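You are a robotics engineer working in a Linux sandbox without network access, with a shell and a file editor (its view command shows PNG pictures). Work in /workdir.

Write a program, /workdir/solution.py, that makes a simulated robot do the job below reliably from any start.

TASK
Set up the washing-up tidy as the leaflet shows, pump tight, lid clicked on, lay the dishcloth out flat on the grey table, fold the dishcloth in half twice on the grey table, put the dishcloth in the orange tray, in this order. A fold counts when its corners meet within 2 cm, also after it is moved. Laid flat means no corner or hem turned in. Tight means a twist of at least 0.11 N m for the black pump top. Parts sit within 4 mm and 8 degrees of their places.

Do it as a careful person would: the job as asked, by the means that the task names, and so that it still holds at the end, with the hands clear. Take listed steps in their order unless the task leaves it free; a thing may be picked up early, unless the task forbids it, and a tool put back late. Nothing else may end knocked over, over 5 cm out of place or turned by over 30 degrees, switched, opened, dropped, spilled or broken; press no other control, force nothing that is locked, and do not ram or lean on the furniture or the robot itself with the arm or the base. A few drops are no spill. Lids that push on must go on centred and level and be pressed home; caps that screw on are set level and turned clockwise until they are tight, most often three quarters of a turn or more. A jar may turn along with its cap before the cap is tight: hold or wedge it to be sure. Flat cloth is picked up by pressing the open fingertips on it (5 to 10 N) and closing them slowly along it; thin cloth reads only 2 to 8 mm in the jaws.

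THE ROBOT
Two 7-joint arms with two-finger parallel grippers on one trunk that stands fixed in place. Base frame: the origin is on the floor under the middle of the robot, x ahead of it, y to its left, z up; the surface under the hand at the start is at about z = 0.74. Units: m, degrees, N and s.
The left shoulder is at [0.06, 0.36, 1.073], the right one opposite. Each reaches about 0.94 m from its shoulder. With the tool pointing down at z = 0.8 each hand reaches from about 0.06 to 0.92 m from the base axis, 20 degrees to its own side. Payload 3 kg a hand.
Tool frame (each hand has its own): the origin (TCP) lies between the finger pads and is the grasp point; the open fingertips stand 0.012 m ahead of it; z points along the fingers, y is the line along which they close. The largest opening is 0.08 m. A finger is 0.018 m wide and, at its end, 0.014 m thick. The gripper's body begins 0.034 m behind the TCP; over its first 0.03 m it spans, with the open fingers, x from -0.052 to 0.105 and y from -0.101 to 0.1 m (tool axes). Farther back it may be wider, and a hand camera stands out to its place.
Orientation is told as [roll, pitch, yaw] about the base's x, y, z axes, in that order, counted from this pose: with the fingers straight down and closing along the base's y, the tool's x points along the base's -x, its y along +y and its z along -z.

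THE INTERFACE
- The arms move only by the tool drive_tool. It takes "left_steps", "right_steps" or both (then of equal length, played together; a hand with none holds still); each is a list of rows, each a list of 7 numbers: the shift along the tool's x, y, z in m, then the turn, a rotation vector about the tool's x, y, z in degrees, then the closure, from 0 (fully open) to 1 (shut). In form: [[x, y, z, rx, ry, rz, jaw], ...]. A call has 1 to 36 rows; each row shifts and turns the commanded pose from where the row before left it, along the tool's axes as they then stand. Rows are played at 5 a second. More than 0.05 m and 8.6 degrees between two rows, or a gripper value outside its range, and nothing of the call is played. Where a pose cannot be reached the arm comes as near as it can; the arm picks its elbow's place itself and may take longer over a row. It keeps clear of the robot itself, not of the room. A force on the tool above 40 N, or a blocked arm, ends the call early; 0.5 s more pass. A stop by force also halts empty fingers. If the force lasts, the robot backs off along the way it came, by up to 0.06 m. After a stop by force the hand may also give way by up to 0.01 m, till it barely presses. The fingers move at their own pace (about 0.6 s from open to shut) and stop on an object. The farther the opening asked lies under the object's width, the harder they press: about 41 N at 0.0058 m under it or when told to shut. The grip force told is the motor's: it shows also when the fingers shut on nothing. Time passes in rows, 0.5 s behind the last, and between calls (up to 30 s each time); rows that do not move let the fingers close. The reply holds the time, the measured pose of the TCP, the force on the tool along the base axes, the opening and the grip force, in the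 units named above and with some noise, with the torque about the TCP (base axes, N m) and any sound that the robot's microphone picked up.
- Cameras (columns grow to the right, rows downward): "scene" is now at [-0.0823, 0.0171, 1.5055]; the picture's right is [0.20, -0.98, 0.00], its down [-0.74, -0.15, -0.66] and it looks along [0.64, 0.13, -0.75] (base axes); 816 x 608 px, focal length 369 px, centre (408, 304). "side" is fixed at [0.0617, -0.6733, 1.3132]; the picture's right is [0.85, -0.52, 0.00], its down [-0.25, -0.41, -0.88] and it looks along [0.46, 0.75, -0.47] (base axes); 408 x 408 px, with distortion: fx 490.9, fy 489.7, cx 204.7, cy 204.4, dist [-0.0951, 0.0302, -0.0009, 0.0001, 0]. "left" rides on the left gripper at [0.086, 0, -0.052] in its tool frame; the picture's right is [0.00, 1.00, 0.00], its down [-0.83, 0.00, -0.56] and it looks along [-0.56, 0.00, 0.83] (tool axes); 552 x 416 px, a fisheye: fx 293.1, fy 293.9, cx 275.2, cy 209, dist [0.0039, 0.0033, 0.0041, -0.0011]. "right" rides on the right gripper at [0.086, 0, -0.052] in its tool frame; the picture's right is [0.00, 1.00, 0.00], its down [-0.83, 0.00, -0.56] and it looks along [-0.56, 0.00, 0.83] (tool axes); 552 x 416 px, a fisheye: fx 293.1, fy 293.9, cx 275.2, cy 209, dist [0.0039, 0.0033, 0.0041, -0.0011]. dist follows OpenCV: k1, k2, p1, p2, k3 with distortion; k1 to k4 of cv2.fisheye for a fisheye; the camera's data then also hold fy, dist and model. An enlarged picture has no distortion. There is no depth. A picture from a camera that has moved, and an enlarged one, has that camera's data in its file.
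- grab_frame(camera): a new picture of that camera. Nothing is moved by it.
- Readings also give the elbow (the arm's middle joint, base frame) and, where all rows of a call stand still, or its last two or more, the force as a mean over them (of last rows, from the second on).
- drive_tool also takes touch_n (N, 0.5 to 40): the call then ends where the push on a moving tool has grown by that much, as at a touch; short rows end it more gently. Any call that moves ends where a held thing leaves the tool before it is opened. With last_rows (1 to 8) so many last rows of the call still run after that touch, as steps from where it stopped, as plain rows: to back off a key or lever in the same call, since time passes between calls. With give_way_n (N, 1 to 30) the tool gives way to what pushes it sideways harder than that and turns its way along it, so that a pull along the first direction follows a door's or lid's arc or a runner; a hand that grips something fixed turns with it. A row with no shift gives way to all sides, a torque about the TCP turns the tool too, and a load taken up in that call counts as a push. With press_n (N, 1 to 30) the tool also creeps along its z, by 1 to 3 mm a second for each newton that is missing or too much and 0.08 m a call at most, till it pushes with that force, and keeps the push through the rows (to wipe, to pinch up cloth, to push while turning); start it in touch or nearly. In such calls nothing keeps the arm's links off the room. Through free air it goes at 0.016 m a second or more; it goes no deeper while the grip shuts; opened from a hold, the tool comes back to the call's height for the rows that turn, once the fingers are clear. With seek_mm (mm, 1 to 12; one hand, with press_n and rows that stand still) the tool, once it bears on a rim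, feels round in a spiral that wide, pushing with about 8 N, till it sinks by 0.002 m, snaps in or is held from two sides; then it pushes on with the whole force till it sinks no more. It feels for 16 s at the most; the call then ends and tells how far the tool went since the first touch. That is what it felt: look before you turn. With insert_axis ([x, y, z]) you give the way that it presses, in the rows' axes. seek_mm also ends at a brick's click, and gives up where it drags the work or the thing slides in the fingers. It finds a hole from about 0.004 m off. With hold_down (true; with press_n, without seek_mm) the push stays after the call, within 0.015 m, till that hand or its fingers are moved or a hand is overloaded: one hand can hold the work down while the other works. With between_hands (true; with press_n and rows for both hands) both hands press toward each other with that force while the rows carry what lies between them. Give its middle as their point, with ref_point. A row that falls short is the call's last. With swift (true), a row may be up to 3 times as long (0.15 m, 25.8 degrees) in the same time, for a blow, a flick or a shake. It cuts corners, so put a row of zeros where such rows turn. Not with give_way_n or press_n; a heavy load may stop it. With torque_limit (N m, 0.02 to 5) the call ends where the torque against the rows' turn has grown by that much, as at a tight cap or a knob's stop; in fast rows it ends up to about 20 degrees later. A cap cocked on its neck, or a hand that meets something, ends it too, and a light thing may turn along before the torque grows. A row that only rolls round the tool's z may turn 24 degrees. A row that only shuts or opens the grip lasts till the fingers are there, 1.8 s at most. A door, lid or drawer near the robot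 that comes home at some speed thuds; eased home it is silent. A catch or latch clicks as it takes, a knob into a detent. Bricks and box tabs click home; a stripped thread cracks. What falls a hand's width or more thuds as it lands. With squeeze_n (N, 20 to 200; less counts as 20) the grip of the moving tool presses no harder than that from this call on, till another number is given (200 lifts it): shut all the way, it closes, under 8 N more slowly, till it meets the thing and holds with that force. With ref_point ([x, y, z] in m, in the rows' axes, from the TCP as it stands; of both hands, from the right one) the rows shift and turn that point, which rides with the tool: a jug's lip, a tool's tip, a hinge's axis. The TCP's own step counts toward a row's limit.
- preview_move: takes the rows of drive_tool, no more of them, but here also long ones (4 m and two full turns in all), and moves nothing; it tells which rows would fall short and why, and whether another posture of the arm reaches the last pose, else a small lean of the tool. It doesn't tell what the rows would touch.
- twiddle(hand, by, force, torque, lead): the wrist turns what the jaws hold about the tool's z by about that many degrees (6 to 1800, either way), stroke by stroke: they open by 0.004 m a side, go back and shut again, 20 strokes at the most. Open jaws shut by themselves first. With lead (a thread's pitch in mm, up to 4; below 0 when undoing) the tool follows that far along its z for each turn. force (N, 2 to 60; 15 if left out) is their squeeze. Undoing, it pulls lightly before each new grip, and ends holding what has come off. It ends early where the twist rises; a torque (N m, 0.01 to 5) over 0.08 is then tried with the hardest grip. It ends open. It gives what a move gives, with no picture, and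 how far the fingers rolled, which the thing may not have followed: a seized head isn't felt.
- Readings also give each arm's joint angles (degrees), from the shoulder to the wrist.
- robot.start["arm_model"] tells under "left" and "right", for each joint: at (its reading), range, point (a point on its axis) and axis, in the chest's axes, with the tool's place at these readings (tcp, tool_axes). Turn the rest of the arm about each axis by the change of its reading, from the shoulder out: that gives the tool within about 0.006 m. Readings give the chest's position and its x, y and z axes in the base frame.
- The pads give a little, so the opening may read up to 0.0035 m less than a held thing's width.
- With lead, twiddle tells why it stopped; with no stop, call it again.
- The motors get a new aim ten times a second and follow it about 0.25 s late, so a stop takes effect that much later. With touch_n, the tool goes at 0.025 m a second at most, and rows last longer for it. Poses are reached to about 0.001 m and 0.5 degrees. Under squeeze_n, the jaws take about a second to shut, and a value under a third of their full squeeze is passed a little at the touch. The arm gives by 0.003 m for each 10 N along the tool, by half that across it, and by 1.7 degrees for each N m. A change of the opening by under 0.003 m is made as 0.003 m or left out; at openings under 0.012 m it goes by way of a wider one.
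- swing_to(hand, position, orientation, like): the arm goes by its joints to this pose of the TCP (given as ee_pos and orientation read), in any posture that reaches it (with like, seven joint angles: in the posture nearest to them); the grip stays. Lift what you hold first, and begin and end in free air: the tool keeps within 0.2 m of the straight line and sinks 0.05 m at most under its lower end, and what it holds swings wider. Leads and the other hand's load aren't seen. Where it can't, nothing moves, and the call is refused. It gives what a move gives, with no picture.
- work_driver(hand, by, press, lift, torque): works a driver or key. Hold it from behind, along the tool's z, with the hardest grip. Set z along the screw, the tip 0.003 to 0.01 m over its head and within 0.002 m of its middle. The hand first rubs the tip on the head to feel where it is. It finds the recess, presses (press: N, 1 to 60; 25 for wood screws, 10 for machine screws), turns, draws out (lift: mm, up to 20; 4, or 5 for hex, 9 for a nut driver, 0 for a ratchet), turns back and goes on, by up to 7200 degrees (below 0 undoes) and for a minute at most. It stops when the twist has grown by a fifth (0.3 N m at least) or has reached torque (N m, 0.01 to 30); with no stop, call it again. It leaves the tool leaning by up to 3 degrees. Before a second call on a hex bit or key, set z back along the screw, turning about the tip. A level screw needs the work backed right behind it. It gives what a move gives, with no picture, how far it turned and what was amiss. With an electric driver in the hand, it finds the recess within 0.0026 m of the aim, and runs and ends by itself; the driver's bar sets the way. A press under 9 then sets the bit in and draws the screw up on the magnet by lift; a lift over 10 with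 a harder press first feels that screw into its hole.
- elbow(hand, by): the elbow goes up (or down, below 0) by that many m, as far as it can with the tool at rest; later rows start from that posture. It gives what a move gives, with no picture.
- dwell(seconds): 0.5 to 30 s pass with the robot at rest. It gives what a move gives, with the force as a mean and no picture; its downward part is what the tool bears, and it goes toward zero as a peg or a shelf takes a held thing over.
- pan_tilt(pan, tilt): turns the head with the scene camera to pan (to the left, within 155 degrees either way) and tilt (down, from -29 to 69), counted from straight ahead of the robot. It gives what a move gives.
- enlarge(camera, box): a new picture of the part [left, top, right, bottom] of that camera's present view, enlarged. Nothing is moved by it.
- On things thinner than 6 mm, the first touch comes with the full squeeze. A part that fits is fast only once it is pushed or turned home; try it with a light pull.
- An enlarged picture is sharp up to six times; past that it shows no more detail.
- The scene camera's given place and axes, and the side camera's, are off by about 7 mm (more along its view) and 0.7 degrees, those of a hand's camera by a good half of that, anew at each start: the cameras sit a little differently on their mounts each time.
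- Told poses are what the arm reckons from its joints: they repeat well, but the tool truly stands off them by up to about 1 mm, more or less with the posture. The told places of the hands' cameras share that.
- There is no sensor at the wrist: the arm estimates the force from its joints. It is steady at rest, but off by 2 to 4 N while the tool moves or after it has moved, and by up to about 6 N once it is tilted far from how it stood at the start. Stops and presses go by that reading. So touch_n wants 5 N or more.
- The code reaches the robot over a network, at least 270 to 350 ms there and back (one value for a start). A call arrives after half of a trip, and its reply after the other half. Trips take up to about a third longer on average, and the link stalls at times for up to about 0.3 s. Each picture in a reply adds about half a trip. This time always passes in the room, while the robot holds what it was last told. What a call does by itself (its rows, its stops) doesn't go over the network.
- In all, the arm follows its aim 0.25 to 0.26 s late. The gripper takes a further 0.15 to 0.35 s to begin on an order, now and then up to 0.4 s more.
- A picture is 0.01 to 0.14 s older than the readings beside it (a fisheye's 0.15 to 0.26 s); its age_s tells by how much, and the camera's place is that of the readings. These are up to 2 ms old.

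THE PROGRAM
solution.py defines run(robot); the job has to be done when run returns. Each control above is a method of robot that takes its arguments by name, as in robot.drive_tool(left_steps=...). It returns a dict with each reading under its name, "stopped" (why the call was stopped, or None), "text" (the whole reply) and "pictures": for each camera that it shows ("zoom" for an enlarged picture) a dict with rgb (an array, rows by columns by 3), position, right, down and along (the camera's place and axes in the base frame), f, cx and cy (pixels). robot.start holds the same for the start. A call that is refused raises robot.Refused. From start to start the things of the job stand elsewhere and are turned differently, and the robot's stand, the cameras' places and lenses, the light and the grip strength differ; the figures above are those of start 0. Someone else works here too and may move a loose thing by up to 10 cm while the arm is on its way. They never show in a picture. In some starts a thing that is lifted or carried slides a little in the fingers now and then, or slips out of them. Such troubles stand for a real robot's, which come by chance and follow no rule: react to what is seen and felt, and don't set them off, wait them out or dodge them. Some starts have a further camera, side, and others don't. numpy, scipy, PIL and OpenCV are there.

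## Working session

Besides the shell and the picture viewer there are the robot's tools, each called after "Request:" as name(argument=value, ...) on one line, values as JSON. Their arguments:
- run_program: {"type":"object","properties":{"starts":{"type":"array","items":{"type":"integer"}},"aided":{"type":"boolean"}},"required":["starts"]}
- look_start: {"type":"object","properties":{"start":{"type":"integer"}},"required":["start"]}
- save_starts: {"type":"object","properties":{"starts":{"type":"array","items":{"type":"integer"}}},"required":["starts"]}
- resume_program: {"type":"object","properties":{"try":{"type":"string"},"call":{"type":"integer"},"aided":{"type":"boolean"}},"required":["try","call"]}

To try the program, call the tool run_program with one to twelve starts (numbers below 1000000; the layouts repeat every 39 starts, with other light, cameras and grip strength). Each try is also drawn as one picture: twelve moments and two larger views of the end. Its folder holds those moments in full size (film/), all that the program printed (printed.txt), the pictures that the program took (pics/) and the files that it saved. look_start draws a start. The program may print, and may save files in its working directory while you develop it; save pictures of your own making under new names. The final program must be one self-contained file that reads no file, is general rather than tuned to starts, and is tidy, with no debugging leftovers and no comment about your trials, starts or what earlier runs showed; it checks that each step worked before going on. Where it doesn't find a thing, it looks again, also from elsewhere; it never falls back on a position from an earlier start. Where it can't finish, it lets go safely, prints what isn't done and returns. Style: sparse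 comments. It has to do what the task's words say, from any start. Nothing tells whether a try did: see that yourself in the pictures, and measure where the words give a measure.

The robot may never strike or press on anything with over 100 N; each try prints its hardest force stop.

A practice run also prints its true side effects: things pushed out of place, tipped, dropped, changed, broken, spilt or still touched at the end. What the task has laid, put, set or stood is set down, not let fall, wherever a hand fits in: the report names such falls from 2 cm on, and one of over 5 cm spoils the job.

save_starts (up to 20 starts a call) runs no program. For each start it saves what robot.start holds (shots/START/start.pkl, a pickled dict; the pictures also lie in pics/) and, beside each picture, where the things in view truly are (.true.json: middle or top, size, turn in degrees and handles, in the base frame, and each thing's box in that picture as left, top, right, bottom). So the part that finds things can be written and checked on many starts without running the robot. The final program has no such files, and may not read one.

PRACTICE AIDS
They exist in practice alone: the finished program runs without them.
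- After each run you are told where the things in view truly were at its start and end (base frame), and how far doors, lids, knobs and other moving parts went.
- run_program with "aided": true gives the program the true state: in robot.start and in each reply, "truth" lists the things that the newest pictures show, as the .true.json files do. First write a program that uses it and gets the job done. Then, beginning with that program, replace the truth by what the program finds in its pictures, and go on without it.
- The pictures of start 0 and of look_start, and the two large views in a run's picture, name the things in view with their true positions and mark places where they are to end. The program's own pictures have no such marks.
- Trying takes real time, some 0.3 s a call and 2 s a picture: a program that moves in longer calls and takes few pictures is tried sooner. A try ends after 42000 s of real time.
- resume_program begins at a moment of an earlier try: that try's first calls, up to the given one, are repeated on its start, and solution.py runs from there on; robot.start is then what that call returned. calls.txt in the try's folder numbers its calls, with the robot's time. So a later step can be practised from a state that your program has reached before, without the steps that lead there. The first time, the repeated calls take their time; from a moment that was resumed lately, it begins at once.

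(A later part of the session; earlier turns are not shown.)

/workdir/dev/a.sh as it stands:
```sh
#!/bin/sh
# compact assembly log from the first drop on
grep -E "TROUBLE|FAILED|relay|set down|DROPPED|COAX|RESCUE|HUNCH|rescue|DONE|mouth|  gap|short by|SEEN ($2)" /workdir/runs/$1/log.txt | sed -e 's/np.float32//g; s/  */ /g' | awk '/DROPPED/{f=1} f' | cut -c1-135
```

```bash
cd /workdir; cat src/d_parts.py
```

```text
# ---------------------------------------------------------------- seeing the parts

def hoop(radius, z, x=0.0, count=24):
    return radius * heading(np.arange(count) * 360 / count) + (x, 0, z)


def frame(length, width, z, count=40):
    square = hoop(1, 0, count=count)
    return square / np.abs(square).max(-1, keepdims=True) * (length / 2, width / 2, 0) + z * UP


def edge(bright, dark, weight=1.0):
    return [('contrast', bright, weight / 2), ('contrast', dark, -weight / 2)]


def rim(radius, z):
    return edge(hoop(radius, z, count=36), np.vstack([hoop(radius - 0.003, z), hoop(radius + 0.003, z)]), 1.5)


SIDES = (90, -90)


def flank(radius, low, high, angles=(145, 180, 215)):
    """Points on the upper side of a lying cylinder."""
    return np.array([radius * heading(a) + z * UP for a in angles for z in np.linspace(low, high, 7)])


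def tin_section(grown):
    return np.vstack([flank(0.022 + grown, 0.005, 0.07, SIDES), lattice([0], np.linspace(-0.017, 0.017, 4), [-grown, 0.075 + grown])])


# How each thing looks: (map, points in the thing's frame, weight).
LOOKS = {
    'base': [('wood', frame(0.206, 0.07, 0.022), 0.5), ('wood', frame(0.236, 0.1, 0.01), -0.3),
             *edge(*(np.vstack([hoop(r + side, 0.022, x) for x, r in WELLS.values()]) for side in (0.0013, -0.0013)))],
    'bottle': [('red', hoop(0.019, 0.076), 0.5), ('dark', hoop(0.006, 0.0993), 0.3), *edge(hoop(0.0117, 0.0993), hoop(0.009, 0.0993))],
    'dish': [('cream', hoop(0.0265, 0.028), 0.3), ('wood', hoop(0.032, 0.028), -0.1), *rim(0.0265, 0.028)],
    'tin': [('cream', hoop(0.012, 0.075), -0.3), ('dark', hoop(0.012, 0.075), 0.2), *rim(0.0205, 0.075)],
    'lid': [('wood', hoop(0.02, 0.017), 0.7), ('wood', hoop(0.028, 0.012), -0.5), ('dark', hoop(0.008, 0.017), -0.5),
            *edge(hoop(0.0212, 0.017), hoop(0.0238, 0.017))],
    'brush': [('wood', np.vstack([hoop(0.019, 0.03), hoop(0.012, 0.058)]), 0.5), ('wood', hoop(0.031, 0.02), -0.3), ('red', hoop(0.012, 0.058), -0.5),
              *edge(hoop(0.0148, 0.058), hoop(0.0172, 0.058), 0.4)],
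    'block': [('wood', frame(0.043, 0.043, 0.056), 0.7), ('wood', frame(0.064, 0.064, 0.04), -0.4), ('dark', hoop(0.0015, 0.056), 0.3),
              *edge(frame(0.0454, 0.0454, 0.056), frame(0.0506, 0.0506, 0.056))],
    'pump head': [('black', np.vstack([hoop(0.012, 0.054, count=8), hoop(0.012, 0.063, count=8), hoop(0.005, 0.086, count=6)]), 0.6),
                  ('black', lattice([0.016, 0.023, 0.03], [0], [0.086]), 0.15)],
    'tray': [('wood', frame(0.18, 0.23, 0.022), 1), ('wood', frame(0.21, 0.26, 0.012), -0.5), *edge(frame(0.187, 0.237, 0.022, 80), frame(0.193, 0.243, 0.022, 80), 0.5)],
    'lying bottle': [('red', np.vstack([flank(0.025, 0.004, 0.076), flank(0.012, 0.09, 0.096)[::3]]), 0.6), ('red', flank(0.032, 0.004, 0.074, SIDES), -0.2),
                     ('red', flank(0.02, 0.09, 0.1, SIDES), -0.15)],
    'lying brush': [('wood', np.vstack([flank(0.022, 0.003, 0.03, (130, 180, 230)), flank(0.014, 0.042, 0.06)]), 0.6), ('red', flank(0.02, 0.003, 0.06), -0.4),
                    ('wood', np.vstack([flank(0.023, 0.04, 0.06, SIDES), flank(0.03, 0.003, 0.03, SIDES)]), -0.4)],
    'lying dish': [('china', flank(0.028, 0.003, 0.025, (130, 155, 180, 205, 230)), 0.6), ('china', flank(0.037, 0.003, 0.025, SIDES), -0.2),
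                   ('china', lattice([-0.024], np.linspace(-0.012, 0.012, 5), [-0.008, 0.036]), -0.3)],
    'lying tin': [('wood', flank(0.022, 0.005, 0.07), -0.5), ('dark', flank(0.022, 0.005, 0.07), -0.3), *edge(tin_section(-0.003), tin_section(0.003), 0.8),
                  ('sharp', tin_section(0), 0.4), ('sharp', tin_section(0.007), -0.3)]}
LOOKS['pump'] = LOOKS['pump head'] + [('contrast', lattice([0], [0], np.linspace(0.003, 0.035, 8)), 0.25)]
LOOKS.update({name + ' well': edge(hoop(r + 0.0013, 0.022, count=48), hoop(r - 0.0013, 0.022, count=48)) for name, (_, r) in WELLS.items()})
# Cylinders whose outlines show: (foot, axis, radius, length, weight), with a negative weight for a bright one.
SHAPES = {'pump head': [((0, 0, 0.0503), UP, 0.0166, 0.0157, 0.5), ((0, 0, 0.081), UP, 0.0094, 0.0085, 0.35), ((0.008, 0, 0.0862), heading(0), 0.004, 0.0255, 0.45)]}
SHAPES['pump'] = SHAPES['pump head'] + [((0, 0, 0), UP, 0.003, 0.045, -0.4)]
# Turned parts as (height, radius), and the maps that tell their skylines: (map, distance outside the skyline, weight).
PROFILES = {'bottle': [(0, 0.025), (0.072, 0.025), (0.082, 0.021), (0.087, 0.0128), (0.0993, 0.0128)], 'tin': [(0, 0.022), (0.075, 0.022)],
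            'brush': [(0, 0.0235), (0.022, 0.0213), (0.0225, 0.0227), (0.032, 0.0227), (0.038, 0.011), (0.05, 0.016), (0.058, 0.016), (0.064, 0.009)],
            'dish': [(0, 0.028), (0.028, 0.028)]}
SKYLINES = {'brush': [('wood', -0.001, 0.5), ('wood', 0.002, -0.5), ('sharp', 0, 0.2)], 'lying bottle': [('red', -0.002, 0.5), ('red', 0.002, -0.5), ('sharp', 0, 0.2)],
            'lying tin': [('contrast', -0.0015, 0.4), ('contrast', 0.002, -0.4), ('sharp', 0, 0.5), ('sharp', 0.004, -0.3)],
            'lying dish': [('contrast', -0.0015, 0.3), ('contrast', 0.002, -0.3), ('sharp', 0, 0.3)]}
SKYLINES['lying brush'] = SKYLINES['brush']
CUPS = ('dish', 'tin')
HUES = {'bottle': 'red', 'pump': 'black', 'dish': 'china', 'brush': 'beech', 'lid': 'beech'}
YAW_STEPS = {'base': np.arange(0, 360, 4.0), 'block': np.arange(0, 90, 10.0), 'tray': np.arange(0, 180, 5.0)}
LEAST_FIT = {'base': 0.6, 'bottle': 0.9, 'dish': 0.6, 'tin': 0.6, 'lid': 0.6, 'block': 0.6, 'brush': 0.78, 'pump': 0.95, 'tray': 0.7,
             'pump head': 0.66, 'lying bottle': 0.76, 'lying brush': 0.84, 'lying tin': 0.55, 'lying dish': 0.7}


def outline(eye, foot, axis, radius, low, high):
    """Points round a cylinder as it shows from `eye`, for many poses at once."""
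    height = ((eye - foot) * axis).sum(-1, keepdims=True)
    near = eye - foot - height * axis
    graze = np.arccos(np.minimum(radius / norm(near), 1))[:, None]
    arc, line = np.linspace(-0.8, 0.8, int(2 + 500 * radius)), np.linspace(low, high, int(3 + 200 * (high - low)))[1:-1]
    ends = [np.where(facing, np.pi + (np.pi - graze) * arc, graze * arc) for facing in (height < low, height > high)]
    angles = np.hstack(ends + [side * graze * np.ones_like(line) for side in (1, -1)])[..., None]
    along = vec(np.full_like(arc, low), np.full_like(arc, high), line, line)[:, None]
    near, axis = unit(near)[:, None], axis[:, None]
    return foot[:, None] + along * axis + radius * (np.cos(angles) * near + np.sin(angles) * np.cross(axis, near))


def skyline(profile, eye, grown):
    """Where sight lines from `eye` graze a turned part that has grown by so much; all in the part's frame."""
    z, radius = np.transpose(profile) + [[0], [grown]]
    z[[0, -1]] += -grown, grown
    z = np.sort(z)
    points = np.vstack([hoop(np.interp(height, z, radius), height, count=60) for height in np.union1d(z, np.linspace(z[0], z[-1], 20))])
    rays = points[:, None] + np.linspace(-0.05, 0.05, 40)[:, None] * unit(points - eye)[:, None]
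    return points[(norm(rays[..., :2]) > np.interp(rays[..., 2], z, radius, 0, 0) - 0.0002).all(1)]


def ramp(value, low, high):
    return np.clip((value - low) / (high - low), 0, 1)


def shades(rgb):
    return np.log(cv2.GaussianBlur(rgb, (0, 0), 0.7) + 4)


def table_shade(view):
    """The shade of the pixels that have the commonest tint."""
    samples = view.sample(ground_grid(vec(0.58, 0.22, TABLE), 0.14, 0.007), shades(view.rgb)).reshape(-1, 3)
    tints = samples - samples[:, 1:2]
    alike = norm(tints[:, None] - tints) < 0.03
    return np.median(samples[alike[alike.sum(1).argmax()]], 0)


class Sight(View):
    """A picture turned into maps of what its pixels look like; `grey` is the table's shade."""

    def __init__(self, picture, holder, mount, grey):
        super().__init__(picture, holder, mount)
        shade = shades(self.rgb) - grey
        red, _, blue = np.moveaxis(cv2.GaussianBlur(shade - shade[..., 1:2], (0, 0), 1), -1, 0)
        light, pixels = shade.mean(-1), self.focal[0] / (self.pos[2] - TABLE - 0.02)
        smooth, warm = cv2.GaussianBlur(light, (0, 0), 0.0006 * pixels), red - blue
        around = np.minimum(cv2.morphologyEx(smooth, cv2.MORPH_CLOSE, np.ones((int(0.075 * pixels),) * 2, np.uint8)), 0)
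        maps = {'light': light, 'wood': ramp(warm, 0.17, 0.32), 'red': ramp(red, 0.255, 0.335), 'dark': ramp(-light, 0.4, 0.8), 'cream': ramp(warm, 0.04, 0.12),
                'black': ramp(around - light, 0.3, 0.7) * ramp(np.hypot(red, blue), 0.25, 0.12), 'paler than the base': ramp(warm, 0.62, 0.55),
                'sharp': np.tanh(np.hypot(*np.gradient(smooth)) * 0.001 * pixels / 0.06),
                'contrast': np.tanh((smooth - cv2.GaussianBlur(light, (0, 0), 0.003 * pixels)) / 0.1)}
        maps.update(beech=maps['wood'] * maps['paler than the base'], china=maps['cream'] * (1 - maps['wood']) * ramp(light, -0.3, 0))
        self.maps = {kind: image.astype(np.float32) for kind, image in maps.items()}

    def match(self, name, pos, axes):
        """How well the thing would fit at each of these poses."""
        eye = (self.pos - pos[0]) @ axes[0]
        looks = LOOKS[name] + [(kind, skyline(PROFILES[name.split()[-1]], eye, grown), weight) for kind, grown, weight in SKYLINES.get(name, ())]
        looks = [(kind, points @ np.swapaxes(axes, -1, -2) + pos[:, None], weight) for kind, points, weight in looks]
        for foot, axis, radius, length, weight in SHAPES.get(name, ()):
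            looks += edge(*(outline(self.pos, pos + axes @ foot, axes @ axis, radius + d, -d, length + d) for d in (0.0012, -0.0012)), weight)
        return sum(weight * self.sample(points, self.maps[kind]).mean(-1) for kind, points, weight in looks)


def scan(name, sights, centre, half, turns, taken=(), lift=0.0, slack=0.006):
    """Free poses on a grid that fit better than those round them, the best first; each picture may be off by `slack`."""
    step = 0.002
    grid, planes, totals = ground_grid(centre, half, step), {}, []
    barred = -9.0 * (clearance(taken, balls(grid.reshape(-1, 3) + 0.005 * UP)[:, None]) < 0.008).reshape(grid.shape[:2])
    size = 2 * int(max(norm(points).max() for _, points, _ in LOOKS[name]) / step) + 5
    for axes in turns:
        kernels = {}
        for kind, points, weight in LOOKS[name]:
            for x, y, z in points @ axes.T:
                kernel = kernels.setdefault((kind, round((z + lift) / 0.004) * 0.004), np.zeros((size, size), np.float32))
                kernel[size // 2 - round(x / step), size // 2 - round(y / step)] += weight / len(points)
        total = barred
        for n, sight in enumerate(sights):
            fit = 0
            for (kind, z), kernel in kernels.items():
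                if (n, kind, z) not in planes:
                    planes[n, kind, z] = sight.sample(ground_grid(centre + z * UP, half + size // 2 * step, step), sight.maps[kind])
                fit = fit + cv2.matchTemplate(planes[n, kind, z], kernel, cv2.TM_CCORR)
            total = total + cv2.dilate(fit, disc(round(slack / step))) + 0.05 * fit
        totals.append(total.astype(np.float32))
    best, turn = np.max(totals, 0), np.argmax(totals, 0)
    peaks = sorted(zip(*np.nonzero(best == ndimage.maximum_filter(best, 21))), key=lambda peak: -best[peak])
    return [Pose(grid[peak] + lift * UP, turns[turn[peak]]) for peak in peaks[:6]]


def settle(name, sights, pose, reach, turn=0.0):
    """The pose nearby that fits best, and how well it fits."""
    random, pivot = np.random.default_rng(0), middle_of(name, upright(np.zeros(3))) if name == 'pump' or lies(pose) else np.zeros(3)
    name = guise(name, pose)
    spread, count = vec(reach, reach, turn), 500 if turn else 250
    tries = spread * random.uniform(-1, 1, (6 * count, 3))
    for _ in range(9):
        axes = spin(tries[:, 2:] * UP) @ pose.axes
        pos = on(pose, pivot) + tries * (1, 1, 0) - axes @ pivot
        fit = np.mean([sight.match(name, pos, axes) for sight in sights], 0)
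        best, spread = tries[np.argsort(-fit)[:10]], spread * 0.6
        tries = np.vstack([best, np.repeat(best, count // 10, 0) + spread * random.normal(0, 0.25, (count, 3))])
    return Pose(pos[fit.argmax()], axes[fit.argmax()]), fit.max()


def lies(pose):
    return pose.axes[2, 2] < 0.7


def guise(name, pose):
    """The entry of LOOKS that suits the pose."""
    if name == 'pump':
        return name if lies(pose) else 'pump head'
    return 'lying ' + name if lies(pose) else name


def middle_of(name, pose):
    return on(pose, (COLLAR if name == 'pump' else ROUND[name][-1][-1] / 2) * UP)


def toppled(name, middle, yaw):
    """A round part on its side, with its top toward `yaw`."""
    return Pose(at_height(middle, TABLE + ROUND[name][0][0]) - ROUND[name][-1][-1] / 2 * heading(yaw), spin(yaw * UP) @ spin([0, 90, 0]))


def lying(collar, yaw, side, tipped):
    """A pump with its head toward `yaw` and its spout to one side; it rests on its collar or has tipped onto its head."""
    tilt, roll, height = (107.3, 78, 0.0188) if tipped else (90, 66, 0.017)
    axes = spin(yaw * UP) @ spin([0, tilt, 0]) @ spin(side * roll * UP)
    return Pose(at_height(collar, TABLE + height) - COLLAR * axes[:, 2], axes)


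def light_steps(sight, start, across, along):
    """Places on a line over the table top, and how the light rises there on most lines beside it."""
    places = start + np.arange(0, 0.3, 0.0005)[:, None] * across
    light = np.median(sight.sample(places[:, None] + np.linspace(0, 1, 60)[:, None] * along, sight.maps['light']), 1)
    return places, ndimage.gaussian_filter1d(light, 2, order=1)


class Eyes:
    """Finds things with the left hand's camera."""

    def __init__(self, body, room):
        self.body, self.room, self.hand = body, room, body.left
        self.mount, self.grey, self.fits = np.zeros(6), None, {}

    def look(self, wide=False):
        reply = self.body.call('grab_frame', camera='left') if wide else self.body.call('enlarge', camera='left', box=[110, 0, 440, 295])
        picture = reply['pictures']['left' if wide else 'zoom']
        if self.grey is None:
            self.grey = table_shade(View(picture))
        return Sight(picture, self.hand.axes, self.mount, self.grey)

    def visit(self, target, distance, leans=(0, 10, 20), yaws=np.arange(-180, 180, 15.0)):
        solids = self.room.solids()
        self.hand.other.park(solids)
        self.hand.swing(self.hand.stations(viewpoints(target, distance, leans, yaws), solids, self.hand.gap, 0.0), solids)
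        return self.look()

    def explore(self):
        """Finds the table and all that is on it, and how the camera sits on its mount."""
        room = self.room
        first = self.visit(vec(0.48, 0.3, TABLE), 0.5, yaws=(0, -15, 15))
        self.find_edges(first)
        self.survey(calibrate=True)
        first.correct(self.mount)
        self.find_edges(first)
        self.find_tray()
        self.find_cloth(vec(room.front + 0.26, room.wall - 0.5, TABLE))

    def find_edges(self, sight):
        places, rise = light_steps(sight, vec(0.2, 0.05, TABLE), heading(0), vec(0, 0.45, 0))
        steps = np.flatnonzero((rise > 0.035) & (rise == ndimage.maximum_filter1d(rise, 21)))
        if not len(steps):
            raise Trouble('the front edge of the table is not in view')
        self.room.front = places[steps[-1], 0]
        places, rise = light_steps(sight, vec(self.room.front + 0.02, 0.45, TABLE), heading(90), vec(0.25, 0, 0))
        self.room.wall = places[rise.argmin(), 1] + 0.01
        log('edges %.4f %.4f' % (self.room.front, self.room.wall))  #DEV

    def find_tray(self):
        room = self.room
        places = [vec(room.front + x, room.wall - y, TABLE) for x, y in ((0.24, 0.72), (0.42, 0.76), (0.2, 0.6))]
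        places.insert(0, room.things['tray'].pos if 'tray' in room.things else places[0])
        for centre, yaw in zip(places, (-45, 0, -30, -60)):
            sight = self.visit(centre, 0.5, (0, 10, 20, 30, 40, 50), yaw + np.array([0, 15, -15, 30, -30]))
            pose, fit = settle('tray', [sight], scan('tray', [sight], centre, 0.2, spin(YAW_STEPS['tray'][:, None] * UP), slack=0.002)[0], 0.006, 4)
            told('tray', pose, fit)  #DEV
            if fit > LEAST_FIT['tray']:
                room.things['tray'] = pose
                return pose
        raise Trouble('the tray is not in view')

    def find_cloth(self, centre):
        room = self.room
        places = [centre] + [vec(room.front + x, room.wall - y, TABLE) for y in (0.55, 0.75, 0.3) for x in (0.3, 0.05)]
        for _ in range(8):
            centre = places.pop(0) if places else centre
            try:
                outline = Outline(self.visit(centre, 0.47, (0, 10, 20, 30)), centre)
            except Trouble:
                continue
            room.cloth = outline.spheres()
            told_cloth(outline)  #DEV
            if outline.whole:
                return outline
            places.insert(0, outline.centre)
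        raise Trouble('cannot find the dishcloth')

    def survey(self, calibrate=False):
        """Finds the base and the parts that are not yet in it, from three sides."""
        room, self.fits = self.room, {}
        lost = [name for name in ('base', 'bottle', 'dish', 'tin', 'lid', 'block', 'brush', 'pump') if name not in room.fitted]
        for inset, yaws in ((0.25, (0, 80, -150)), (0.4, (-45, 45, -110)), (0.18, (-20, 110, -90))):
            centre, sights = vec(room.front + 0.23, room.wall - inset, TABLE), []
            for distance, leans, yaw in zip((0.5, 0.46, 0.46), ((0, 10, 20), (15, 5, 25), (10, 0, 20)), yaws):
                try:
                    sights.append(self.visit(centre, distance, leans, yaw + np.array([0, 15, -15, 30, -30])))
                except Trouble:
                    continue
            if len(sights) < 1 + calibrate:
                continue
            if calibrate:
                self.find_parts(sights, lost, centre)
                self.calibrate(sights)
            lost, calibrate = self.find_parts(sights, lost, centre), False
            if not lost:
                break
            if room.lifted:
                room.lifted.update(lost)
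        if lost:
            raise Trouble('cannot find the ' + ', '.join(lost))
        for name in CUPS:
            if lies(room.things[name]):
                self.find_mouth(name, sights)

    def find_mouth(self, name, sights):
        """Looks closer at a lying cup, and tells its dark mouth from its bottom."""
        cup, depth = self.room.things[name], ROUND[name][0][-1]
        with suppress(Trouble):
            sights = sights + [self.visit(middle_of(name, cup), 0.35)]
        cup = settle(name, sights, cup, 0.01, 40)[0]
        told(name, cup, 9)  #DEV
        middle, yaws = middle_of(name, cup), bearing(cup.axes[:, 2]) + np.array([0, 180])
        facing = lambda sight, yaw: unit(sight.pos - middle - depth / 2 * heading(yaw)) @ heading(yaw)
        with suppress(Trouble):
            sights = sights + [self.visit(middle, 0.3, (45, 35, 25, 15), lattice(yaws, (0, 20, -20, 40, -40)).sum(1))]
        sight, yaw = max(((sight, yaw) for sight in sights for yaw in yaws), key=lambda view: facing(*view))
        light = lambda radius: sight.sample(on(toppled(name, middle, yaw), hoop(radius, depth))[None], sight.maps['light']).mean()
        log('   mouth light %.2f rim %.2f at %.0f facing %.2f' % (light(0.006), light(0.0265) - light(0.019), yaw, facing(sight, yaw)))  #DEV
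        closed = light(0.006) > -0.8 if name == 'tin' else light(0.0265) - light(0.019) < 0.18
        self.room.things[name] = toppled(name, middle, yaw + 180 * closed)

    def find_parts(self, sights, names, centre):
        """Searches round `centre`; gives the names of the things that do not show."""
        room, lost = self.room, []
        taken = [half_space(vec(room.front, 0, 0), AHEAD), half_space(vec(0, room.wall, 0), -LEFT)]
        taken += [solid for name, pose in room.things.items() if name not in names + room.fitted for solid in solids_of(name, pose)]
        for name in names:
            found = [settle(name, sights, guess, 0.008 + 0.004 * lies(guess), {'base': 4, 'block': 10, 'pump': 20}.get(name, 15 * lies(guess)))
                     for guess in self.guesses(name, sights, centre, taken)]
            hidden = [bool(room.fitted) if name == 'base' else name not in ('pump', 'dish') and pose.pos[2] > TABLE + 0.003 and not lies(pose)
                      for pose, _ in found]
            fits = [fit / LEAST_FIT[guise(name, pose)] / (0.65 if partly else 1) for (pose, fit), partly in zip(found, hidden)]
            if name in room.lifted or name == 'base': log('   guesses', [(guise(name, p), round(f, 2)) for p, f in found][:9])  #DEV
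            pose, fit = found[np.argmax(fits)][0], max(fits)
            told(name, pose, fit)  #DEV
            if fit < 1 and name in PARTS and room.lifted:
                pose, fit = max((pose, fit), self.hunch(name, sights, centre), key=lambda find: find[1])
            if fit > min(self.fits.get(name, -9), 1):
                room.place(name, pose)
                self.fits[name] = fit
            if fit > 0.8:
                taken += solids_of(name, pose)
            if fit <= 1:
                lost.append(name)
        return lost

    def guesses(self, name, sights, centre, taken):
        """Rough poses of a thing: where it stands or lies free, and in or on its seat."""
        room = self.room
        taken = taken + ([] if name == 'base' else [half_space((room.leaflet_foot() + 0.02) * AHEAD, -AHEAD)])
        if name == 'pump':
            turns = [lying(centre, yaw, side, False).axes for yaw in range(0, 360, 15) for side in (1, -1)]
            rough = scan(name, sights, centre, 0.31, turns, taken, 0.017, 0.004)[0]
            poses = [lying(on(rough, COLLAR * UP), bearing(rough.axes[:, 2]), side, tipped) for side in (1, -1) for tipped in (False, True)]
            poses += [upright(room.things['block'].pos + 0.006 * UP, yaw) for yaw in range(0, 360, 40)]
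        elif name == 'base' and room.fitted:
            known = room.things[name]
            poses = [known] + scan(name, sights, known.pos, 0.12, spin(np.arange(-40, 41, 4)[:, None] * UP) @ known.axes, taken)[:1]
        else:
            poses = scan(name, sights, centre, 0.29, spin(YAW_STEPS.get(name, np.zeros(1))[:, None] * UP), taken)[:2]
        if name in room.lifted and name in PARTS:
            poses += [upright(room.seat(name) + high * UP, yaw) for high in (0, PARTS[name].rim) for yaw in range(0, 360, 40 if name == 'pump' else 360)]
        if name in room.lifted and 'lying ' + name in LOOKS:
            turns = [toppled(name, centre, yaw).axes for yaw in range(0, 180 if name in CUPS else 360, 15)]
            rough = scan('lying ' + name, sights, centre, 0.31, turns, taken + [cluster(room.cloth)], ROUND[name][0][0], 0.004)
            ways = [(pose, 0) for pose in rough] if name in CUPS else [(rough[0], 0), (rough[0], 180)]
            poses += [toppled(name, middle_of(name, pose), bearing(pose.axes[:, 2]) + turn) for pose, turn in ways]
        return poses

    def hunch(self, name, sights, centre):
        """A rough pose of a part that lies askew, from its colour or from what it hides of the base; its fit stays under 1."""
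        room, grid = self.room, ground_grid(centre, 0.33, 0.004)
        space = lambda solids: clearance(solids, balls(grid.reshape(-1, 3) + 0.012 * UP)[:, None]).reshape(grid.shape[:2])
        shows = lambda kind, z: np.min([sight.sample(grid + z * UP, sight.maps[kind]) for sight in sights], 0)
        free = (space(room.solids(name, 'base', 'cloth')[1:]) > 0.01) & (grid[..., 0] > room.front) & (grid[..., 0] < room.leaflet_foot() + 0.02)
        layers = [(space(solids_of('base', room.things['base'])) < -0.004) * shows('paler than the base', 0.026)]
        layers += [shows(HUES[name], z) for z in (0.015, 0.025, 0.035, 0.045) if name in HUES]
        layer = max((cv2.GaussianBlur(free * layer, (0, 0), 3) for layer in layers), key=np.max)
        patches = ndimage.label(layer > 0.6 * layer.max() - 1e-6)[0]
        points = grid[patches == patches.flat[layer.argmax()]]
        axes = spin(bearing(np.linalg.svd(points - points.mean(0), full_matrices=False)[2][0]) * UP) @ spin([0, 90, 0])
        log('   HUNCH', name, points.mean(0), 'along %.0f score %.2f' % (bearing(axes[:, 2]), layer.max()))  #DEV
        return Pose(points.mean(0) + 0.025 * UP - middle_of(name, Pose(np.zeros(3), axes)), axes), min(2 * layer.max(), 0.9 + 0.09 * layer.max())

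    def calibrate(self, sights):
        """The mount for which all pictures agree on where the rims are."""
        things = self.room.things
        rims = {**{name + ' well': (upright(on(things['base'], (x, 0, 0))), 0.022) for name, (x, _) in WELLS.items()},
                **{name: (things[name], ROUND[name][-1][-1]) for name in ('bottle', 'dish', 'tin', 'lid')}}
        heights = np.array([TABLE + top for _, top in rims.values()])
        found = [[settle(name, [sight], pose, 0.012) for name, (pose, _) in rims.items()] for sight in sights]
        pixels = [sight.project(np.array([at_height(pose.pos, z) for (pose, _), z in zip(row, heights)])) for sight, row in zip(sights, found)]
        trust = np.array([[fit > LEAST_FIT.get(name, 0.4) for name, (_, fit) in zip(rims, row)] for row in found])[..., None] + 1e-6

        def misfit(mount):
            for sight in sights:
                sight.correct(mount)
            places = np.array([sight.on_plane(p, heights)[:, :2] for sight, p in zip(sights, pixels)])
            spacing = (norm(places[:, 0] - places[:, 2]) - WELLS['tin'][0] + WELLS['bottle'][0]) * trust[:, 0, 0] * trust[:, 2, 0]
            return vec((trust * (places - (trust * places).sum(0) / trust.sum(0))).ravel() / 0.0004, spacing / 0.0002, mount / usual)

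        usual = np.repeat([0.004, 0.4], 3)
        self.mount = least_squares(misfit, np.zeros(6), x_scale=usual, loss='soft_l1').x
        log('mount', self.mount * np.repeat([1000, 1], 3), 'rms %.2f' % np.sqrt(np.mean(misfit(self.mount) ** 2)), 'trusted', trust.sum().round())  #DEV
        for sight in sights:
            sight.correct(self.mount)

    def confirm(self, name, pose, reach=0.012, turn=0.0, share=1.0, sights=None):
        """The thing's pose, if it is about where it is expected."""
        found, fit = settle(name, sights or [self.look(wide=True)], pose, reach, turn)
        told(name, found, fit, pose)  #DEV
        if fit < share * LEAST_FIT[guise(name, pose)] or norm(found.pos - pose.pos) > 2 * reach:
            raise Trouble(f'the {name} is not where it was')
        return found
```

```bash
cd /workdir; sed -n 25,45p runs/048_start4073/calls.txt | cut -c1-200; ls runs/048_start4073/pics | head -30; sh dev/a.sh 048_start4073 bottle | head -60 | cut -c1-200; cat dev/devhead.py | head -90
```

```text
25 75.2 s drive_tool
26 77.0 s drive_tool
27 78.0 s drive_tool
28 80.5 s swing_to
29 80.8 s enlarge
30 83.8 s swing_to
31 84.0 s enlarge
32 89.1 s swing_to
33 89.4 s enlarge
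34 110.4 s drive_tool
35 113.0 s swing_to
36 117.7 s drive_tool
37 120.0 s drive_tool
38 121.0 s drive_tool
39 124.8 s drive_tool
40 126.6 s drive_tool
41 127.6 s drive_tool
42 129.2 s drive_tool
43 130.2 s drive_tool
44 132.9 s swing_to
45 133.2 s enlarge
000_left.json
000_left.png
000_right.json
000_right.png
000_scene.json
000_scene.png
000_side.json
000_side.png
004_zoom.json
004_zoom.png
006_zoom.json
006_zoom.png
009_zoom.json
009_zoom.png
012_zoom.json
012_zoom.png
015_zoom.json
015_zoom.png
017_zoom.json
017_zoom.png
023_left.json
023_left.png
038_zoom.json
038_zoom.png
040_zoom.json
040_zoom.png
043_zoom.json
043_zoom.png
059_zoom.json
059_zoom.png
DROPPED bottle in lift [0.5271 0.4631 0.9335]
TROUBLE dropped bottle
 SEEN bottle fit 1.21 at [0.5298 0.4997 0.765 ] yaw 11 err [-47.2 -13.3] true yaw -79 tilt 90 foot 0.732
COAX bottle [0.5786 0.5089 0.79 ] [-0.058 -0.0155 0. ] 1.5
 short by 0.0106
TROUBLE the bottle cannot be reached
 SEEN bottle fit 1.20 at [0.5229 0.5015 0.765 ] yaw 12 err [-46.1 -14.5] true yaw -76 tilt 91 foot 0.728
COAX bottle [0.5715 0.5117 0.79 ] [-0.06 0. 0. ] 2.8
 short by 0.0097
TROUBLE the bottle cannot be reached
 SEEN bottle fit 1.18 at [0.4672 0.5065 0.765 ] yaw 12 err [-45.8 -14.5] true yaw -79 tilt 90 foot 0.730
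COAX bottle [0.5157 0.5169 0.79 ] [-0.03 -0.052 0. ] -0.8
 short by 0.0103
TROUBLE the bottle cannot be reached
 SEEN bottle fit 1.22 at [0.4631 0.5009 0.765 ] yaw 11 err [-46.9 -13.1] true yaw -80 tilt 90 foot 0.735
COAX bottle [0.5118 0.5103 0.79 ] [ 0.0155 -0.058 0. ] 1.5
 short by 0.0107
TROUBLE the bottle cannot be reached
 SEEN bottle fit 1.23 at [0.466 0.4936 0.765 ] yaw 11 err [-47. -13.4] true yaw -80 tilt 90 foot 0.735
COAX bottle [0.5148 0.5029 0.79 ] [ 0.03 -0.052 0. ] -0.8
 short by 0.0108
 SEEN bottle fit 1.21 at [0.467 0.5045 0.765 ] yaw 11 err [-47. -13.5] true yaw -80 tilt 90 foot 0.735
COAX bottle [0.5158 0.5138 0.79 ] [-0.0155 -0.058 0. ] -0.2
 short by 0.0107
TROUBLE the bottle cannot be reached
 SEEN bottle fit 1.21 at [0.4613 0.5031 0.765 ] yaw 11 err [-46.7 -12.9] true yaw -80 tilt 90 foot 0.737
COAX bottle [0.5101 0.5126 0.79 ] [-0. -0.06 0. ] 1.1
 short by 0.0112
 SEEN bottle fit 1.23 at [0.4608 0.4909 0.765 ] yaw 10 err [-47.2 -12.1] true yaw -80 tilt 90 foot 0.730
COAX bottle [0.5096 0.4999 0.79 ] [-0.0424 -0.0424 0. ] -1.8
 short by 0.0101
TROUBLE the bottle cannot be reached
 SEEN bottle fit 1.19 at [0.4524 0.4987 0.765 ] yaw 9 err [-47.6 -11.3] true yaw -82 tilt 90 foot 0.730
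COAX bottle [0.5014 0.5068 0.79 ] [ 0.03 -0.052 0. ] 0.2
 short by 0.0109
 SEEN bottle fit 1.24 at [0.4606 0.4842 0.765 ] yaw 13 err [-46.4 -13.8] true yaw -78 tilt 90 foot 0.735
COAX bottle [0.5091 0.495 0.79 ] [ 0.052 -0.03 0. ] -2.1
 short by 0.0105
TROUBLE the bottle cannot be reached
 SEEN bottle fit 1.24 at [0.47 0.4876 0.765 ] yaw 12 err [-47. -13.4] true yaw 102 tilt 90 foot 0.735
COAX bottle [0.5185 0.4981 0.79 ] [-0.052 -0.03 0. ] -1.1
 short by 0.0099
 SEEN bottle fit 1.23 at [0.456 0.4906 0.765 ] yaw 12 err [-47. -13.4] true yaw 102 tilt 90 foot 0.730
COAX bottle [0.5045 0.5011 0.79 ] [ 0.052 -0.03 0. ] -1.0
 short by 0.0105
TROUBLE the bottle cannot be reached
 SEEN bottle fit 1.19 at [0.4614 0.5031 0.765 ] yaw 12 err [-46.6 -13.9] true yaw 102 tilt 90 foot 0.730
COAX bottle [0.5099 0.5138 0.79 ] [-0.03 -0.052 0. ] 1.7
 short by 0.0107
 SEEN bottle fit 1.21 at [0.4542 0.5066 0.765 ] yaw 11 err [-46.8 -13.4] true yaw 101 tilt 90 foot 0.730
COAX bottle [0.5028 0.5165 0.79 ] [-0.0155 -0.058 0. ] -0.7
 short by 0.0111
TROUBLE the bottle cannot be reached
 SEEN bottle fit 1.21 at [0.4531 0.5076 0.765 ] yaw 11 err [-46.9 -13.4] true yaw 101 tilt 91 foot 0.728
COAX bottle [0.5019 0.5167 0.79 ] [-0.0155 -0.058 0. ] -1.5
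 short by 0.0108
 SEEN bottle fit 1.21 at [0.4517 0.505 0.765 ] yaw 11 err [-47.3 -13. ] true yaw 100 tilt 90 foot 0.730
COAX bottle [0.5004 0.5144 0.79 ] [-0.0155 -0.058 0. ] -0.6
 short by 0.0105
TROUBLE the bottle cannot be reached
import os, sys, time, pickle
_LOG = {'f': None, 't0': time.time(), 'n': 0, 'truth': {}, 'rec': []}
def log(*a):
    if _LOG['f'] is None:
        _LOG['f'] = open('log.txt', 'w', buffering=1) if 'runs' in os.getcwd() else sys.stdout
        np.set_printoptions(precision=4, suppress=True, linewidth=220)
    print(*a, file=_LOG['f'])
def start_no():
    return int(os.getcwd().split('start')[-1].split('_')[0])
def trace(body, control, arguments, reply):
    _LOG['n'] += 1
    for t in reply.get('truth', []) or []:
        _LOG['truth'][t['name']] = t
    opts = {k: (np.round(v, 3).tolist() if isinstance(v, (list, float)) else v) for k, v in arguments.items() if not k.endswith('_steps') and k not in ('like', 'position', 'orientation', 'hand', 'insert_axis')}
    hands = [h for h in (body.left, body.right) if h.name + '_steps' in arguments or arguments.get('hand') == h.name]
    n = [len(v) for k, v in arguments.items() if k.endswith('_steps')][:1]
    known = ('stopped', 'text', 't', 'chest position', 'chest axes', 'head pan, tilt', 'pictures', 'truth', 'taken')
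    extra = {k: v for k, v in reply.items() if k not in known and not k.startswith(('left', 'right', 'stopped'))}
    s = ' '.join('%s%s o%s F%s T%s g%.4f' % (h.name[0].upper(), h.pos.tolist(), reply[h.name + '_orientation'], h.force.tolist(), np.round(h.torque, 2).tolist(), h.gap) for h in hands if h.name + '_ee_pos' in reply)
    extra.update({k[-10:]: v for k, v in reply.items() if k.endswith('mean force') and any(k.startswith(h.name) for h in hands) and 'press_n' in arguments})
    log('  #%d t%.1f %s%s %s %s %s %s' % (_LOG['n'], reply.get('t', -1), control[:5], n or '', opts or '', s.replace(', ', ','), 'STOP:' + reply['stopped'].split('; the comm')[0].replace('stopped in ', '').replace('the force on the tool changed by as much as was asked', 'touch') if reply.get('stopped') else '', extra or ''))
    _LOG['rec'].append((control, arguments, {k: v for k, v in reply.items() if k != 'pictures'}))
    if 'runs' in os.getcwd():
        with open('rec.pkl', 'ab') as f: pickle.dump(_LOG['rec'][-1], f)
    if reply.get('t', 0) > _LOG.get('cap', 1e9): raise TimeoutError('cap')
def resumed(robot):
    """Fills in what a resumed start lacks; tells whether this is a resumed run."""
    if 'arm_model' in robot.start and robot.start.get('t', 0) == 0: return False
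    s = pickle.load(open('/workdir/shots/0/start.pkl', 'rb'))
    log('resumed with', [k for k in robot.start if not k.startswith(('left', 'right'))])
    robot.start.setdefault('arm_model', s['arm_model'])
    return True
```

```bash
cd /workdir; grep -n -i -E "lid|snap|heard" runs/048_start4061/log.txt | tail -40 | cut -c1-220
```

```text
789:   HUNCH lid [0.5292 0.1769 0.74  ] along -49 score 0.69
797:   guesses [('lid', np.float32(0.44)), ('lid', np.float32(0.25)), ('lid', np.float32(0.01)), ('lid', np.float32(-0.01))]
798:   SEEN lid fit 0.74 at [0.5308 0.1911 0.74  ] yaw 0 err [-0.2  0.1] true yaw 112 tilt 0 foot 0.808
799:   HUNCH lid [0.5332 0.1886 0.74  ] along 103 score 0.72
806:   guesses [('lid', np.float32(0.39)), ('lid', np.float32(0.23)), ('lid', np.float32(0.12)), ('lid', np.float32(0.11))]
807:   SEEN lid fit 0.65 at [0.5247 0.1551 0.74  ] yaw 0 err [ -6.3 -35.9] true yaw 112 tilt 0 foot 0.808
808:   HUNCH lid [0.5287 0.1716 0.74  ] along -167 score 0.73
811:RESCUE lid [0.5287 0.1716 0.758 ] 2.7
819:COAX lid [0.5287 0.1716 0.7875] [-0.052  0.03   0.   ] -8.9
833:   guesses [('lid', np.float32(0.45)), ('lid', np.float32(0.36)), ('lid', np.float32(0.14)), ('lid', np.float32(0.15))]
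834:   SEEN lid fit 0.75 at [0.5464 0.3695 0.74  ] yaw 0 err [ 12.4 191.5] true yaw 112 tilt 0 foot 0.808
835:   HUNCH lid [0.5307 0.1622 0.74  ] along 135 score 0.70
843:   guesses [('lid', np.float32(0.41)), ('lid', np.float32(0.27)), ('lid', np.float32(0.09)), ('lid', np.float32(0.03))]
844:   SEEN lid fit 0.68 at [0.5328 0.1771 0.74  ] yaw 0 err [-1.2 -0.9] true yaw 112 tilt 0 foot 0.808
845:   HUNCH lid [0.5343 0.1742 0.74  ] along 135 score 0.71
852:   guesses [('lid', np.float32(0.33)), ('lid', np.float32(0.25)), ('lid', np.float32(0.07)), ('lid', np.float32(0.07))]
853:   SEEN lid fit 0.55 at [0.5275 0.1394 0.74  ] yaw 0 err [ -6.5 -38.6] true yaw 112 tilt 0 foot 0.808
854:   HUNCH lid [0.5342 0.1648 0.74  ] along 160 score 0.44
857:RESCUE lid [0.5343 0.1742 0.78  ] 3.0
879:   guesses [('lid', np.float32(0.45)), ('lid', np.float32(0.38)), ('lid', np.float32(0.12)), ('lid', np.float32(0.14))]
880:   SEEN lid fit 0.75 at [0.5465 0.3695 0.74  ] yaw 0 err [ 14.5 176.5] true yaw 110 tilt 0 foot 0.808
881:   HUNCH lid [0.5288 0.1789 0.74  ] along 122 score 0.71
889:   guesses [('lid', np.float32(0.46)), ('lid', np.float32(0.26)), ('lid', np.float32(0.03)), ('lid', np.float32(-0.01))]
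890:   SEEN lid fit 0.76 at [0.5315 0.193  0.74  ] yaw 0 err [-0.5  0. ] true yaw 110 tilt 0 foot 0.808
891:   HUNCH lid [0.5335 0.191  0.74  ] along 135 score 0.72
898:   guesses [('lid', np.float32(0.41)), ('lid', np.float32(0.27)), ('lid', np.float32(0.13)), ('lid', np.float32(0.13))]
899:   SEEN lid fit 0.69 at [0.5252 0.1572 0.74  ] yaw 0 err [ -6.8 -35.8] true yaw 110 tilt 0 foot 0.808
900:   HUNCH lid [0.5287 0.1733 0.74  ] along -170 score 0.75
903:RESCUE lid [0.5287 0.1733 0.768 ] 2.6
911:COAX lid [0.5287 0.1733 0.7875] [-0.06  0.    0.  ] -8.4
925:   guesses [('lid', np.float32(0.45)), ('lid', np.float32(0.28)), ('lid', np.float32(0.08)), ('lid', np.float32(0.09))]
926:   SEEN lid fit 0.75 at [0.546  0.3694 0.74  ] yaw 0 err [109.  133.4] true yaw -95 tilt 89 foot 0.733
927:   HUNCH lid [0.4317 0.2396 0.74  ] along 83 score 0.27
935:   guesses [('lid', np.float32(0.26)), ('lid', np.float32(0.24)), ('lid', np.float32(0.08)), ('lid', np.float32(0.01))]
936:   SEEN lid fit 0.43 at [0.5564 0.3898 0.74  ] yaw 0 err [119.4 153.8] true yaw -95 tilt 89 foot 0.733
937:   HUNCH lid [0.435  0.2377 0.74  ] along -98 score 0.28
944:   guesses [('lid', np.float32(0.27)), ('lid', np.float32(0.2)), ('lid', np.float32(0.08)), ('lid', np.float32(0.08))]
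945:   SEEN lid fit 0.45 at [0.4459 0.2349 0.74  ] yaw 0 err [ 8.9 -1.1] true yaw -95 tilt 89 foot 0.733
946:   HUNCH lid [0.4317 0.2392 0.74  ] along 75 score 0.26
947:FAILED cannot find the lid
```

```bash
cd /workdir; grep -n -E "snap|does not go" runs/048_start4061/log.txt | cut -c1-160; n=$(grep -n snap runs/048_start4061/log.txt | head -1 | cut -d: -f1); sed -n "$((n-50)),$((n+8))p" runs/048_start4061/log.txt | cut -c1-210
```

```text
694:  #442 t1082.7 drive[7] {'touch_n': 6} L[0.7203,0.3988,0.8418] o[-0.2,0.1,-110.1] F[-0.2,-1.5,-1.6] T[0.12,0.0,-0.15] g0.0433 STOP:row 7 (left hand): touch 
722:TROUBLE the lid does not go into its place
   SEEN block fit 2.39 at [0.5499 0.3619 0.74  ] yaw 59 err [-0.1 -0.1] true yaw -120 tilt 0 foot 0.740
PLAN tin 1.0 0.0 0.052 room 0.0110 0.0270
PLAN tin 0.8 0.0 0.062 room 0.0210 0.0364
  #406 t1021.0 drive[1]  L[0.5727,0.3549,1.1245] o[0.0,12.1,-120.1] F[1.4,-2.8,-0.2] T[0.36,0.12,-0.03] g0.0644  
  #407 t1022.8 swing  L[0.6049,0.4684,0.9217] o[0.1,0.0,-119.9] F[-0.4,0.1,0.9] T[-0.21,-0.13,-0.03] g0.0644  
  #408 t1025.5 drive[2] {'touch_n': 8} L[0.6051,0.4683,0.872] o[0.1,0.1,-119.9] F[2.0,-1.1,-1.0] T[0.03,0.2,-0.03] g0.0644  
  #409 t-1.0 grab_ {'camera': 'left'}   
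   SEEN tin fit 1.29 at [0.6037 0.4684 0.74  ] yaw 0 moved [-1.2  0.1] err [-1.3 -0.6] true yaw 101 tilt 0 foot 0.740
  #410 t1027.2 drive[1]  L[0.6037,0.4688,0.8624] o[0.1,0.1,-119.9] F[0.1,-3.1,0.6] T[0.26,-0.14,-0.12] g0.0644  
  #411 t1030.4 drive[3] {'touch_n': 8} L[0.6037,0.4687,0.8021] o[0.1,0.1,-119.9] F[-0.8,0.4,1.3] T[-0.11,-0.16,-0.04] g0.0644  
  #412 t1032.3 drive[1]  L[0.6036,0.4687,0.8022] o[0.1,0.1,-119.9] F[-0.7,0.2,1.1] T[-0.08,-0.11,0.04] g0.0441  
   gap 0.0441
  #413 t1034.4 drive[6]  L[0.6031,0.4684,0.9215] o[0.1,0.0,-119.9] F[1.2,0.1,-2.5] T[-0.01,0.14,-0.19] g0.0441  
  #414 t1036.4 swing  L[0.7192,0.3981,0.922] o[-0.1,0.2,-130.0] F[0.5,0.2,-1.2] T[-0.13,0.06,-0.22] g0.0441  
  #415 t-1.0 grab_ {'camera': 'left'}   
   SEEN base fit 0.70 at [0.6945 0.3337 0.74  ] yaw 70 moved [-0.3  0.8] err [-0.5 -0.3] true yaw 70 tilt 0 foot 0.740
   SEEN tin well fit 0.94 at [0.7186 0.3992 0.74  ] yaw 0 moved [-0.  -0.2] err [-0.3 -0.6] true yaw 70 tilt 0 foot 0.740
  #416 t1038.2 drive[1]  L[0.7186,0.3992,0.9228] o[-0.1,0.2,-129.9] F[0.6,-0.3,-1.7] T[-0.05,-0.03,-0.23] g0.0441  
  #417 t1042.7 drive[4] {'touch_n': 8} L[0.7188,0.3996,0.8296] o[-0.1,0.2,-129.9] F[2.2,-1.2,0.1] T[0.11,0.25,-0.16] g0.0441  
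  #418 t1045.0 drive[6] {'touch_n': 6} L[0.7188,0.3994,0.8084] o[-0.1,0.2,-130.0] F[1.0,-0.8,1.3] T[0.03,0.11,-0.01] g0.0441 STOP:row 6 (left hand): touch 
   short by 0.0004
  #419 t1046.0 drive[1]  L[0.7189,0.3994,0.8084] o[-0.1,0.2,-130.0] F[1.1,-0.9,1.2] T[0.01,0.13,-0.02] g0.0441  
  #420 t1047.2 drive[1]  L[0.7189,0.3994,0.8084] o[-0.1,0.2,-130.0] F[1.2,-0.6,1.1] T[0.03,0.13,-0.01] g0.0550  
  #421 t1048.8 drive[4]  L[0.7186,0.3999,0.922] o[-0.1,0.2,-129.9] F[0.2,-0.3,-2.3] T[-0.03,0.05,-0.3] g0.0550  
  #422 t-1.0 grab_ {'camera': 'left'}   
   SEEN tin fit 1.45 at [0.7192 0.3987 0.746 ] yaw -10 moved [ 0.3 -0.7] err [ 0.2 -1.3] true yaw 91 tilt 0 foot 0.746
PLAN lid 1.4 0.0 0.0185 room 0.0065 0.0418
  #423 t1051.0 drive[1]  L[0.7186,0.3997,0.9217] o[-0.1,0.2,-130.0] F[0.2,-0.5,-2.1] T[0.0,0.0,-0.3] g0.0647  
  #424 t1052.4 swing  L[0.6771,0.3327,0.9466] o[0.1,0.2,-127.6] F[0.1,-0.8,0.3] T[0.05,-0.12,-0.1] g0.0647  
  #425 t1053.8 swing  L[0.6086,0.2536,0.922] o[-0.1,0.1,-122.6] F[2.6,-0.1,-0.4] T[0.06,0.26,-0.15] g0.0647  
  #426 t1055.0 swing  L[0.5707,0.2424,0.8785] o[-0.1,0.1,-120.2] F[0.9,0.0,-1.0] T[-0.01,0.08,-0.15] g0.0647  
  #427 t1057.9 drive[2] {'touch_n': 8} L[0.5712,0.2427,0.8288] o[-0.1,0.1,-120.2] F[-1.2,0.7,1.6] T[-0.26,-0.09,-0.02] g0.0647  
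  #428 t-1.0 grab_ {'camera': 'left'}   
   SEEN lid fit 1.09 at [0.5712 0.2414 0.74  ] yaw 0 moved [ 0.3 -1.1] err [-0.8 -1.6] true yaw 114 tilt 0 foot 0.740
  #429 t1059.6 drive[1]  L[0.5712,0.2412,0.8187] o[-0.1,0.1,-120.2] F[1.4,-0.1,-0.4] T[-0.08,-0.05,-0.03] g0.0647  
  #430 t1062.9 drive[3] {'touch_n': 8} L[0.5715,0.241,0.7582] o[-0.1,0.0,-120.2] F[0.8,0.0,-0.8] T[-0.09,0.06,-0.02] g0.0647  
  #431 t1064.8 drive[1]  L[0.5714,0.241,0.7583] o[-0.1,0.1,-120.2] F[0.7,0.0,-0.7] T[-0.08,0.06,-0.02] g0.0433  
   gap 0.0433
  #432 t1066.8 drive[6]  L[0.5705,0.2415,0.8782] o[-0.2,0.0,-120.2] F[0.9,-1.1,-0.5] T[-0.06,0.02,-0.13] g0.0433  
  #433 t1068.3 swing  L[0.6185,0.2553,0.9323] o[-0.2,0.1,-117.1] F[-2.2,-0.7,-1.0] T[0.07,-0.11,-0.27] g0.0433  
  #434 t1069.8 swing  L[0.7045,0.3429,0.9212] o[-0.2,-0.2,-112.1] F[-0.8,-3.3,1.1] T[0.24,-0.25,-0.21] g0.0433  
  #435 t1071.0 swing  L[0.719,0.399,0.879] o[-0.2,0.1,-110.0] F[-1.0,-0.7,-2.1] T[0.05,0.0,-0.25] g0.0433  
  #436 t-1.0 grab_ {'camera': 'left'}   
   SEEN tin fit 1.04 at [0.719  0.3992 0.746 ] yaw -10 moved [ 0.1 -0.2] err [-0.  -0.8] true yaw 91 tilt 0 foot 0.746
  #437 t1072.7 drive[1]  L[0.7189,0.3991,0.8786] o[-0.2,0.1,-110.1] F[-1.2,-0.4,-2.2] T[0.06,-0.14,-0.29] g0.0433  
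  #438 t1074.9 drive[2] {'touch_n': 8} L[0.719,0.3995,0.8454] o[-0.2,0.1,-110.1] F[0.2,-1.3,-0.8] T[0.09,0.03,-0.09] g0.0433  
  #439 t1076.2 drive[4] {'touch_n': 6} L[0.7197,0.3987,0.8422] o[-0.2,0.1,-110.1] F[0.0,-1.3,-0.9] T[0.06,0.11,-0.06] g0.0433 STOP:row 3 (left hand): touch 
   short by 0.0087
  #440 t1078.5 drive[7] {'touch_n': 6} L[0.7193,0.4001,0.8425] o[-0.2,0.1,-110.1] F[-1.1,-1.4,-1.4] T[0.13,-0.15,-0.13] g0.0433 STOP:row 7 (left hand): touch 
  #441 t1080.4 drive[7] {'touch_n': 6} L[0.7179,0.3988,0.8422] o[-0.2,0.2,-110.1] F[-0.5,-1.5,0.4] T[0.25,-0.31,-0.2] g0.0433 STOP:row 6 (left hand): touch 
  #442 t1082.7 drive[7] {'touch_n': 6} L[0.7203,0.3988,0.8418] o[-0.2,0.1,-110.1] F[-0.2,-1.5,-1.6] T[0.12,0.0,-0.15] g0.0433 STOP:row 7 (left hand): touch {'heard': 'snap'}
  #443 t1084.9 drive[7] {'touch_n': 6} L[0.7181,0.3997,0.8414] o[-0.2,0.1,-110.1] F[-1.5,-1.8,-1.4] T[0.16,-0.23,-0.23] g0.0433 STOP:row 7 (left hand): touch 
  #444 t1087.3 drive[7] {'touch_n': 6} L[0.7183,0.3995,0.8414] o[-0.2,0.2,-110.1] F[-1.0,0.4,-0.3] T[-0.22,-0.18,-0.06] g0.0433 STOP:row 7 (left hand): touch 
  #445 t1089.5 drive[7] {'touch_n': 6} L[0.72,0.3989,0.8415] o[-0.2,0.2,-110.1] F[-1.0,-0.6,-1.2] T[0.07,-0.02,-0.04] g0.0433 STOP:row 7 (left hand): touch 
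  #446 t1091.8 drive[7] {'touch_n': 6} L[0.7205,0.4002,0.8416] o[-0.2,0.2,-110.1] F[-0.1,-1.9,-0.7] T[0.19,-0.1,-0.11] g0.0433 STOP:row 7 (left hand): touch 
  #447 t1093.8 drive[7] {'touch_n': 6} L[0.7184,0.4018,0.8418] o[0.0,0.0,-110.1] F[0.0,-2.8,-0.2] T[0.29,0.04,-0.13] g0.0433 STOP:row 6 (left hand): touch 
  #448 t1096.1 drive[7] {'touch_n': 6} L[0.7193,0.3966,0.8412] o[0.0,0.1,-110.1] F[1.1,-2.3,-1.5] T[0.25,0.03,-0.04] g0.0433 STOP:row 7 (left hand): touch 
  #449 t1098.3 drive[7] {'touch_n': 6} L[0.7172,0.3978,0.8412] o[0.0,0.1,-110.1] F[1.8,-2.6,0.4] T[0.22,0.16,-0.11] g0.0433 STOP:row 7 (left hand): touch 
  #450 t1100.6 drive[7] {'touch_n': 6} L[0.7197,0.4018,0.8419] o[0.0,0.0,-110.1] F[-0.4,-2.2,0.1] T[0.19,0.01,-0.09] g0.0433 STOP:row 7 (left hand): touch 
```

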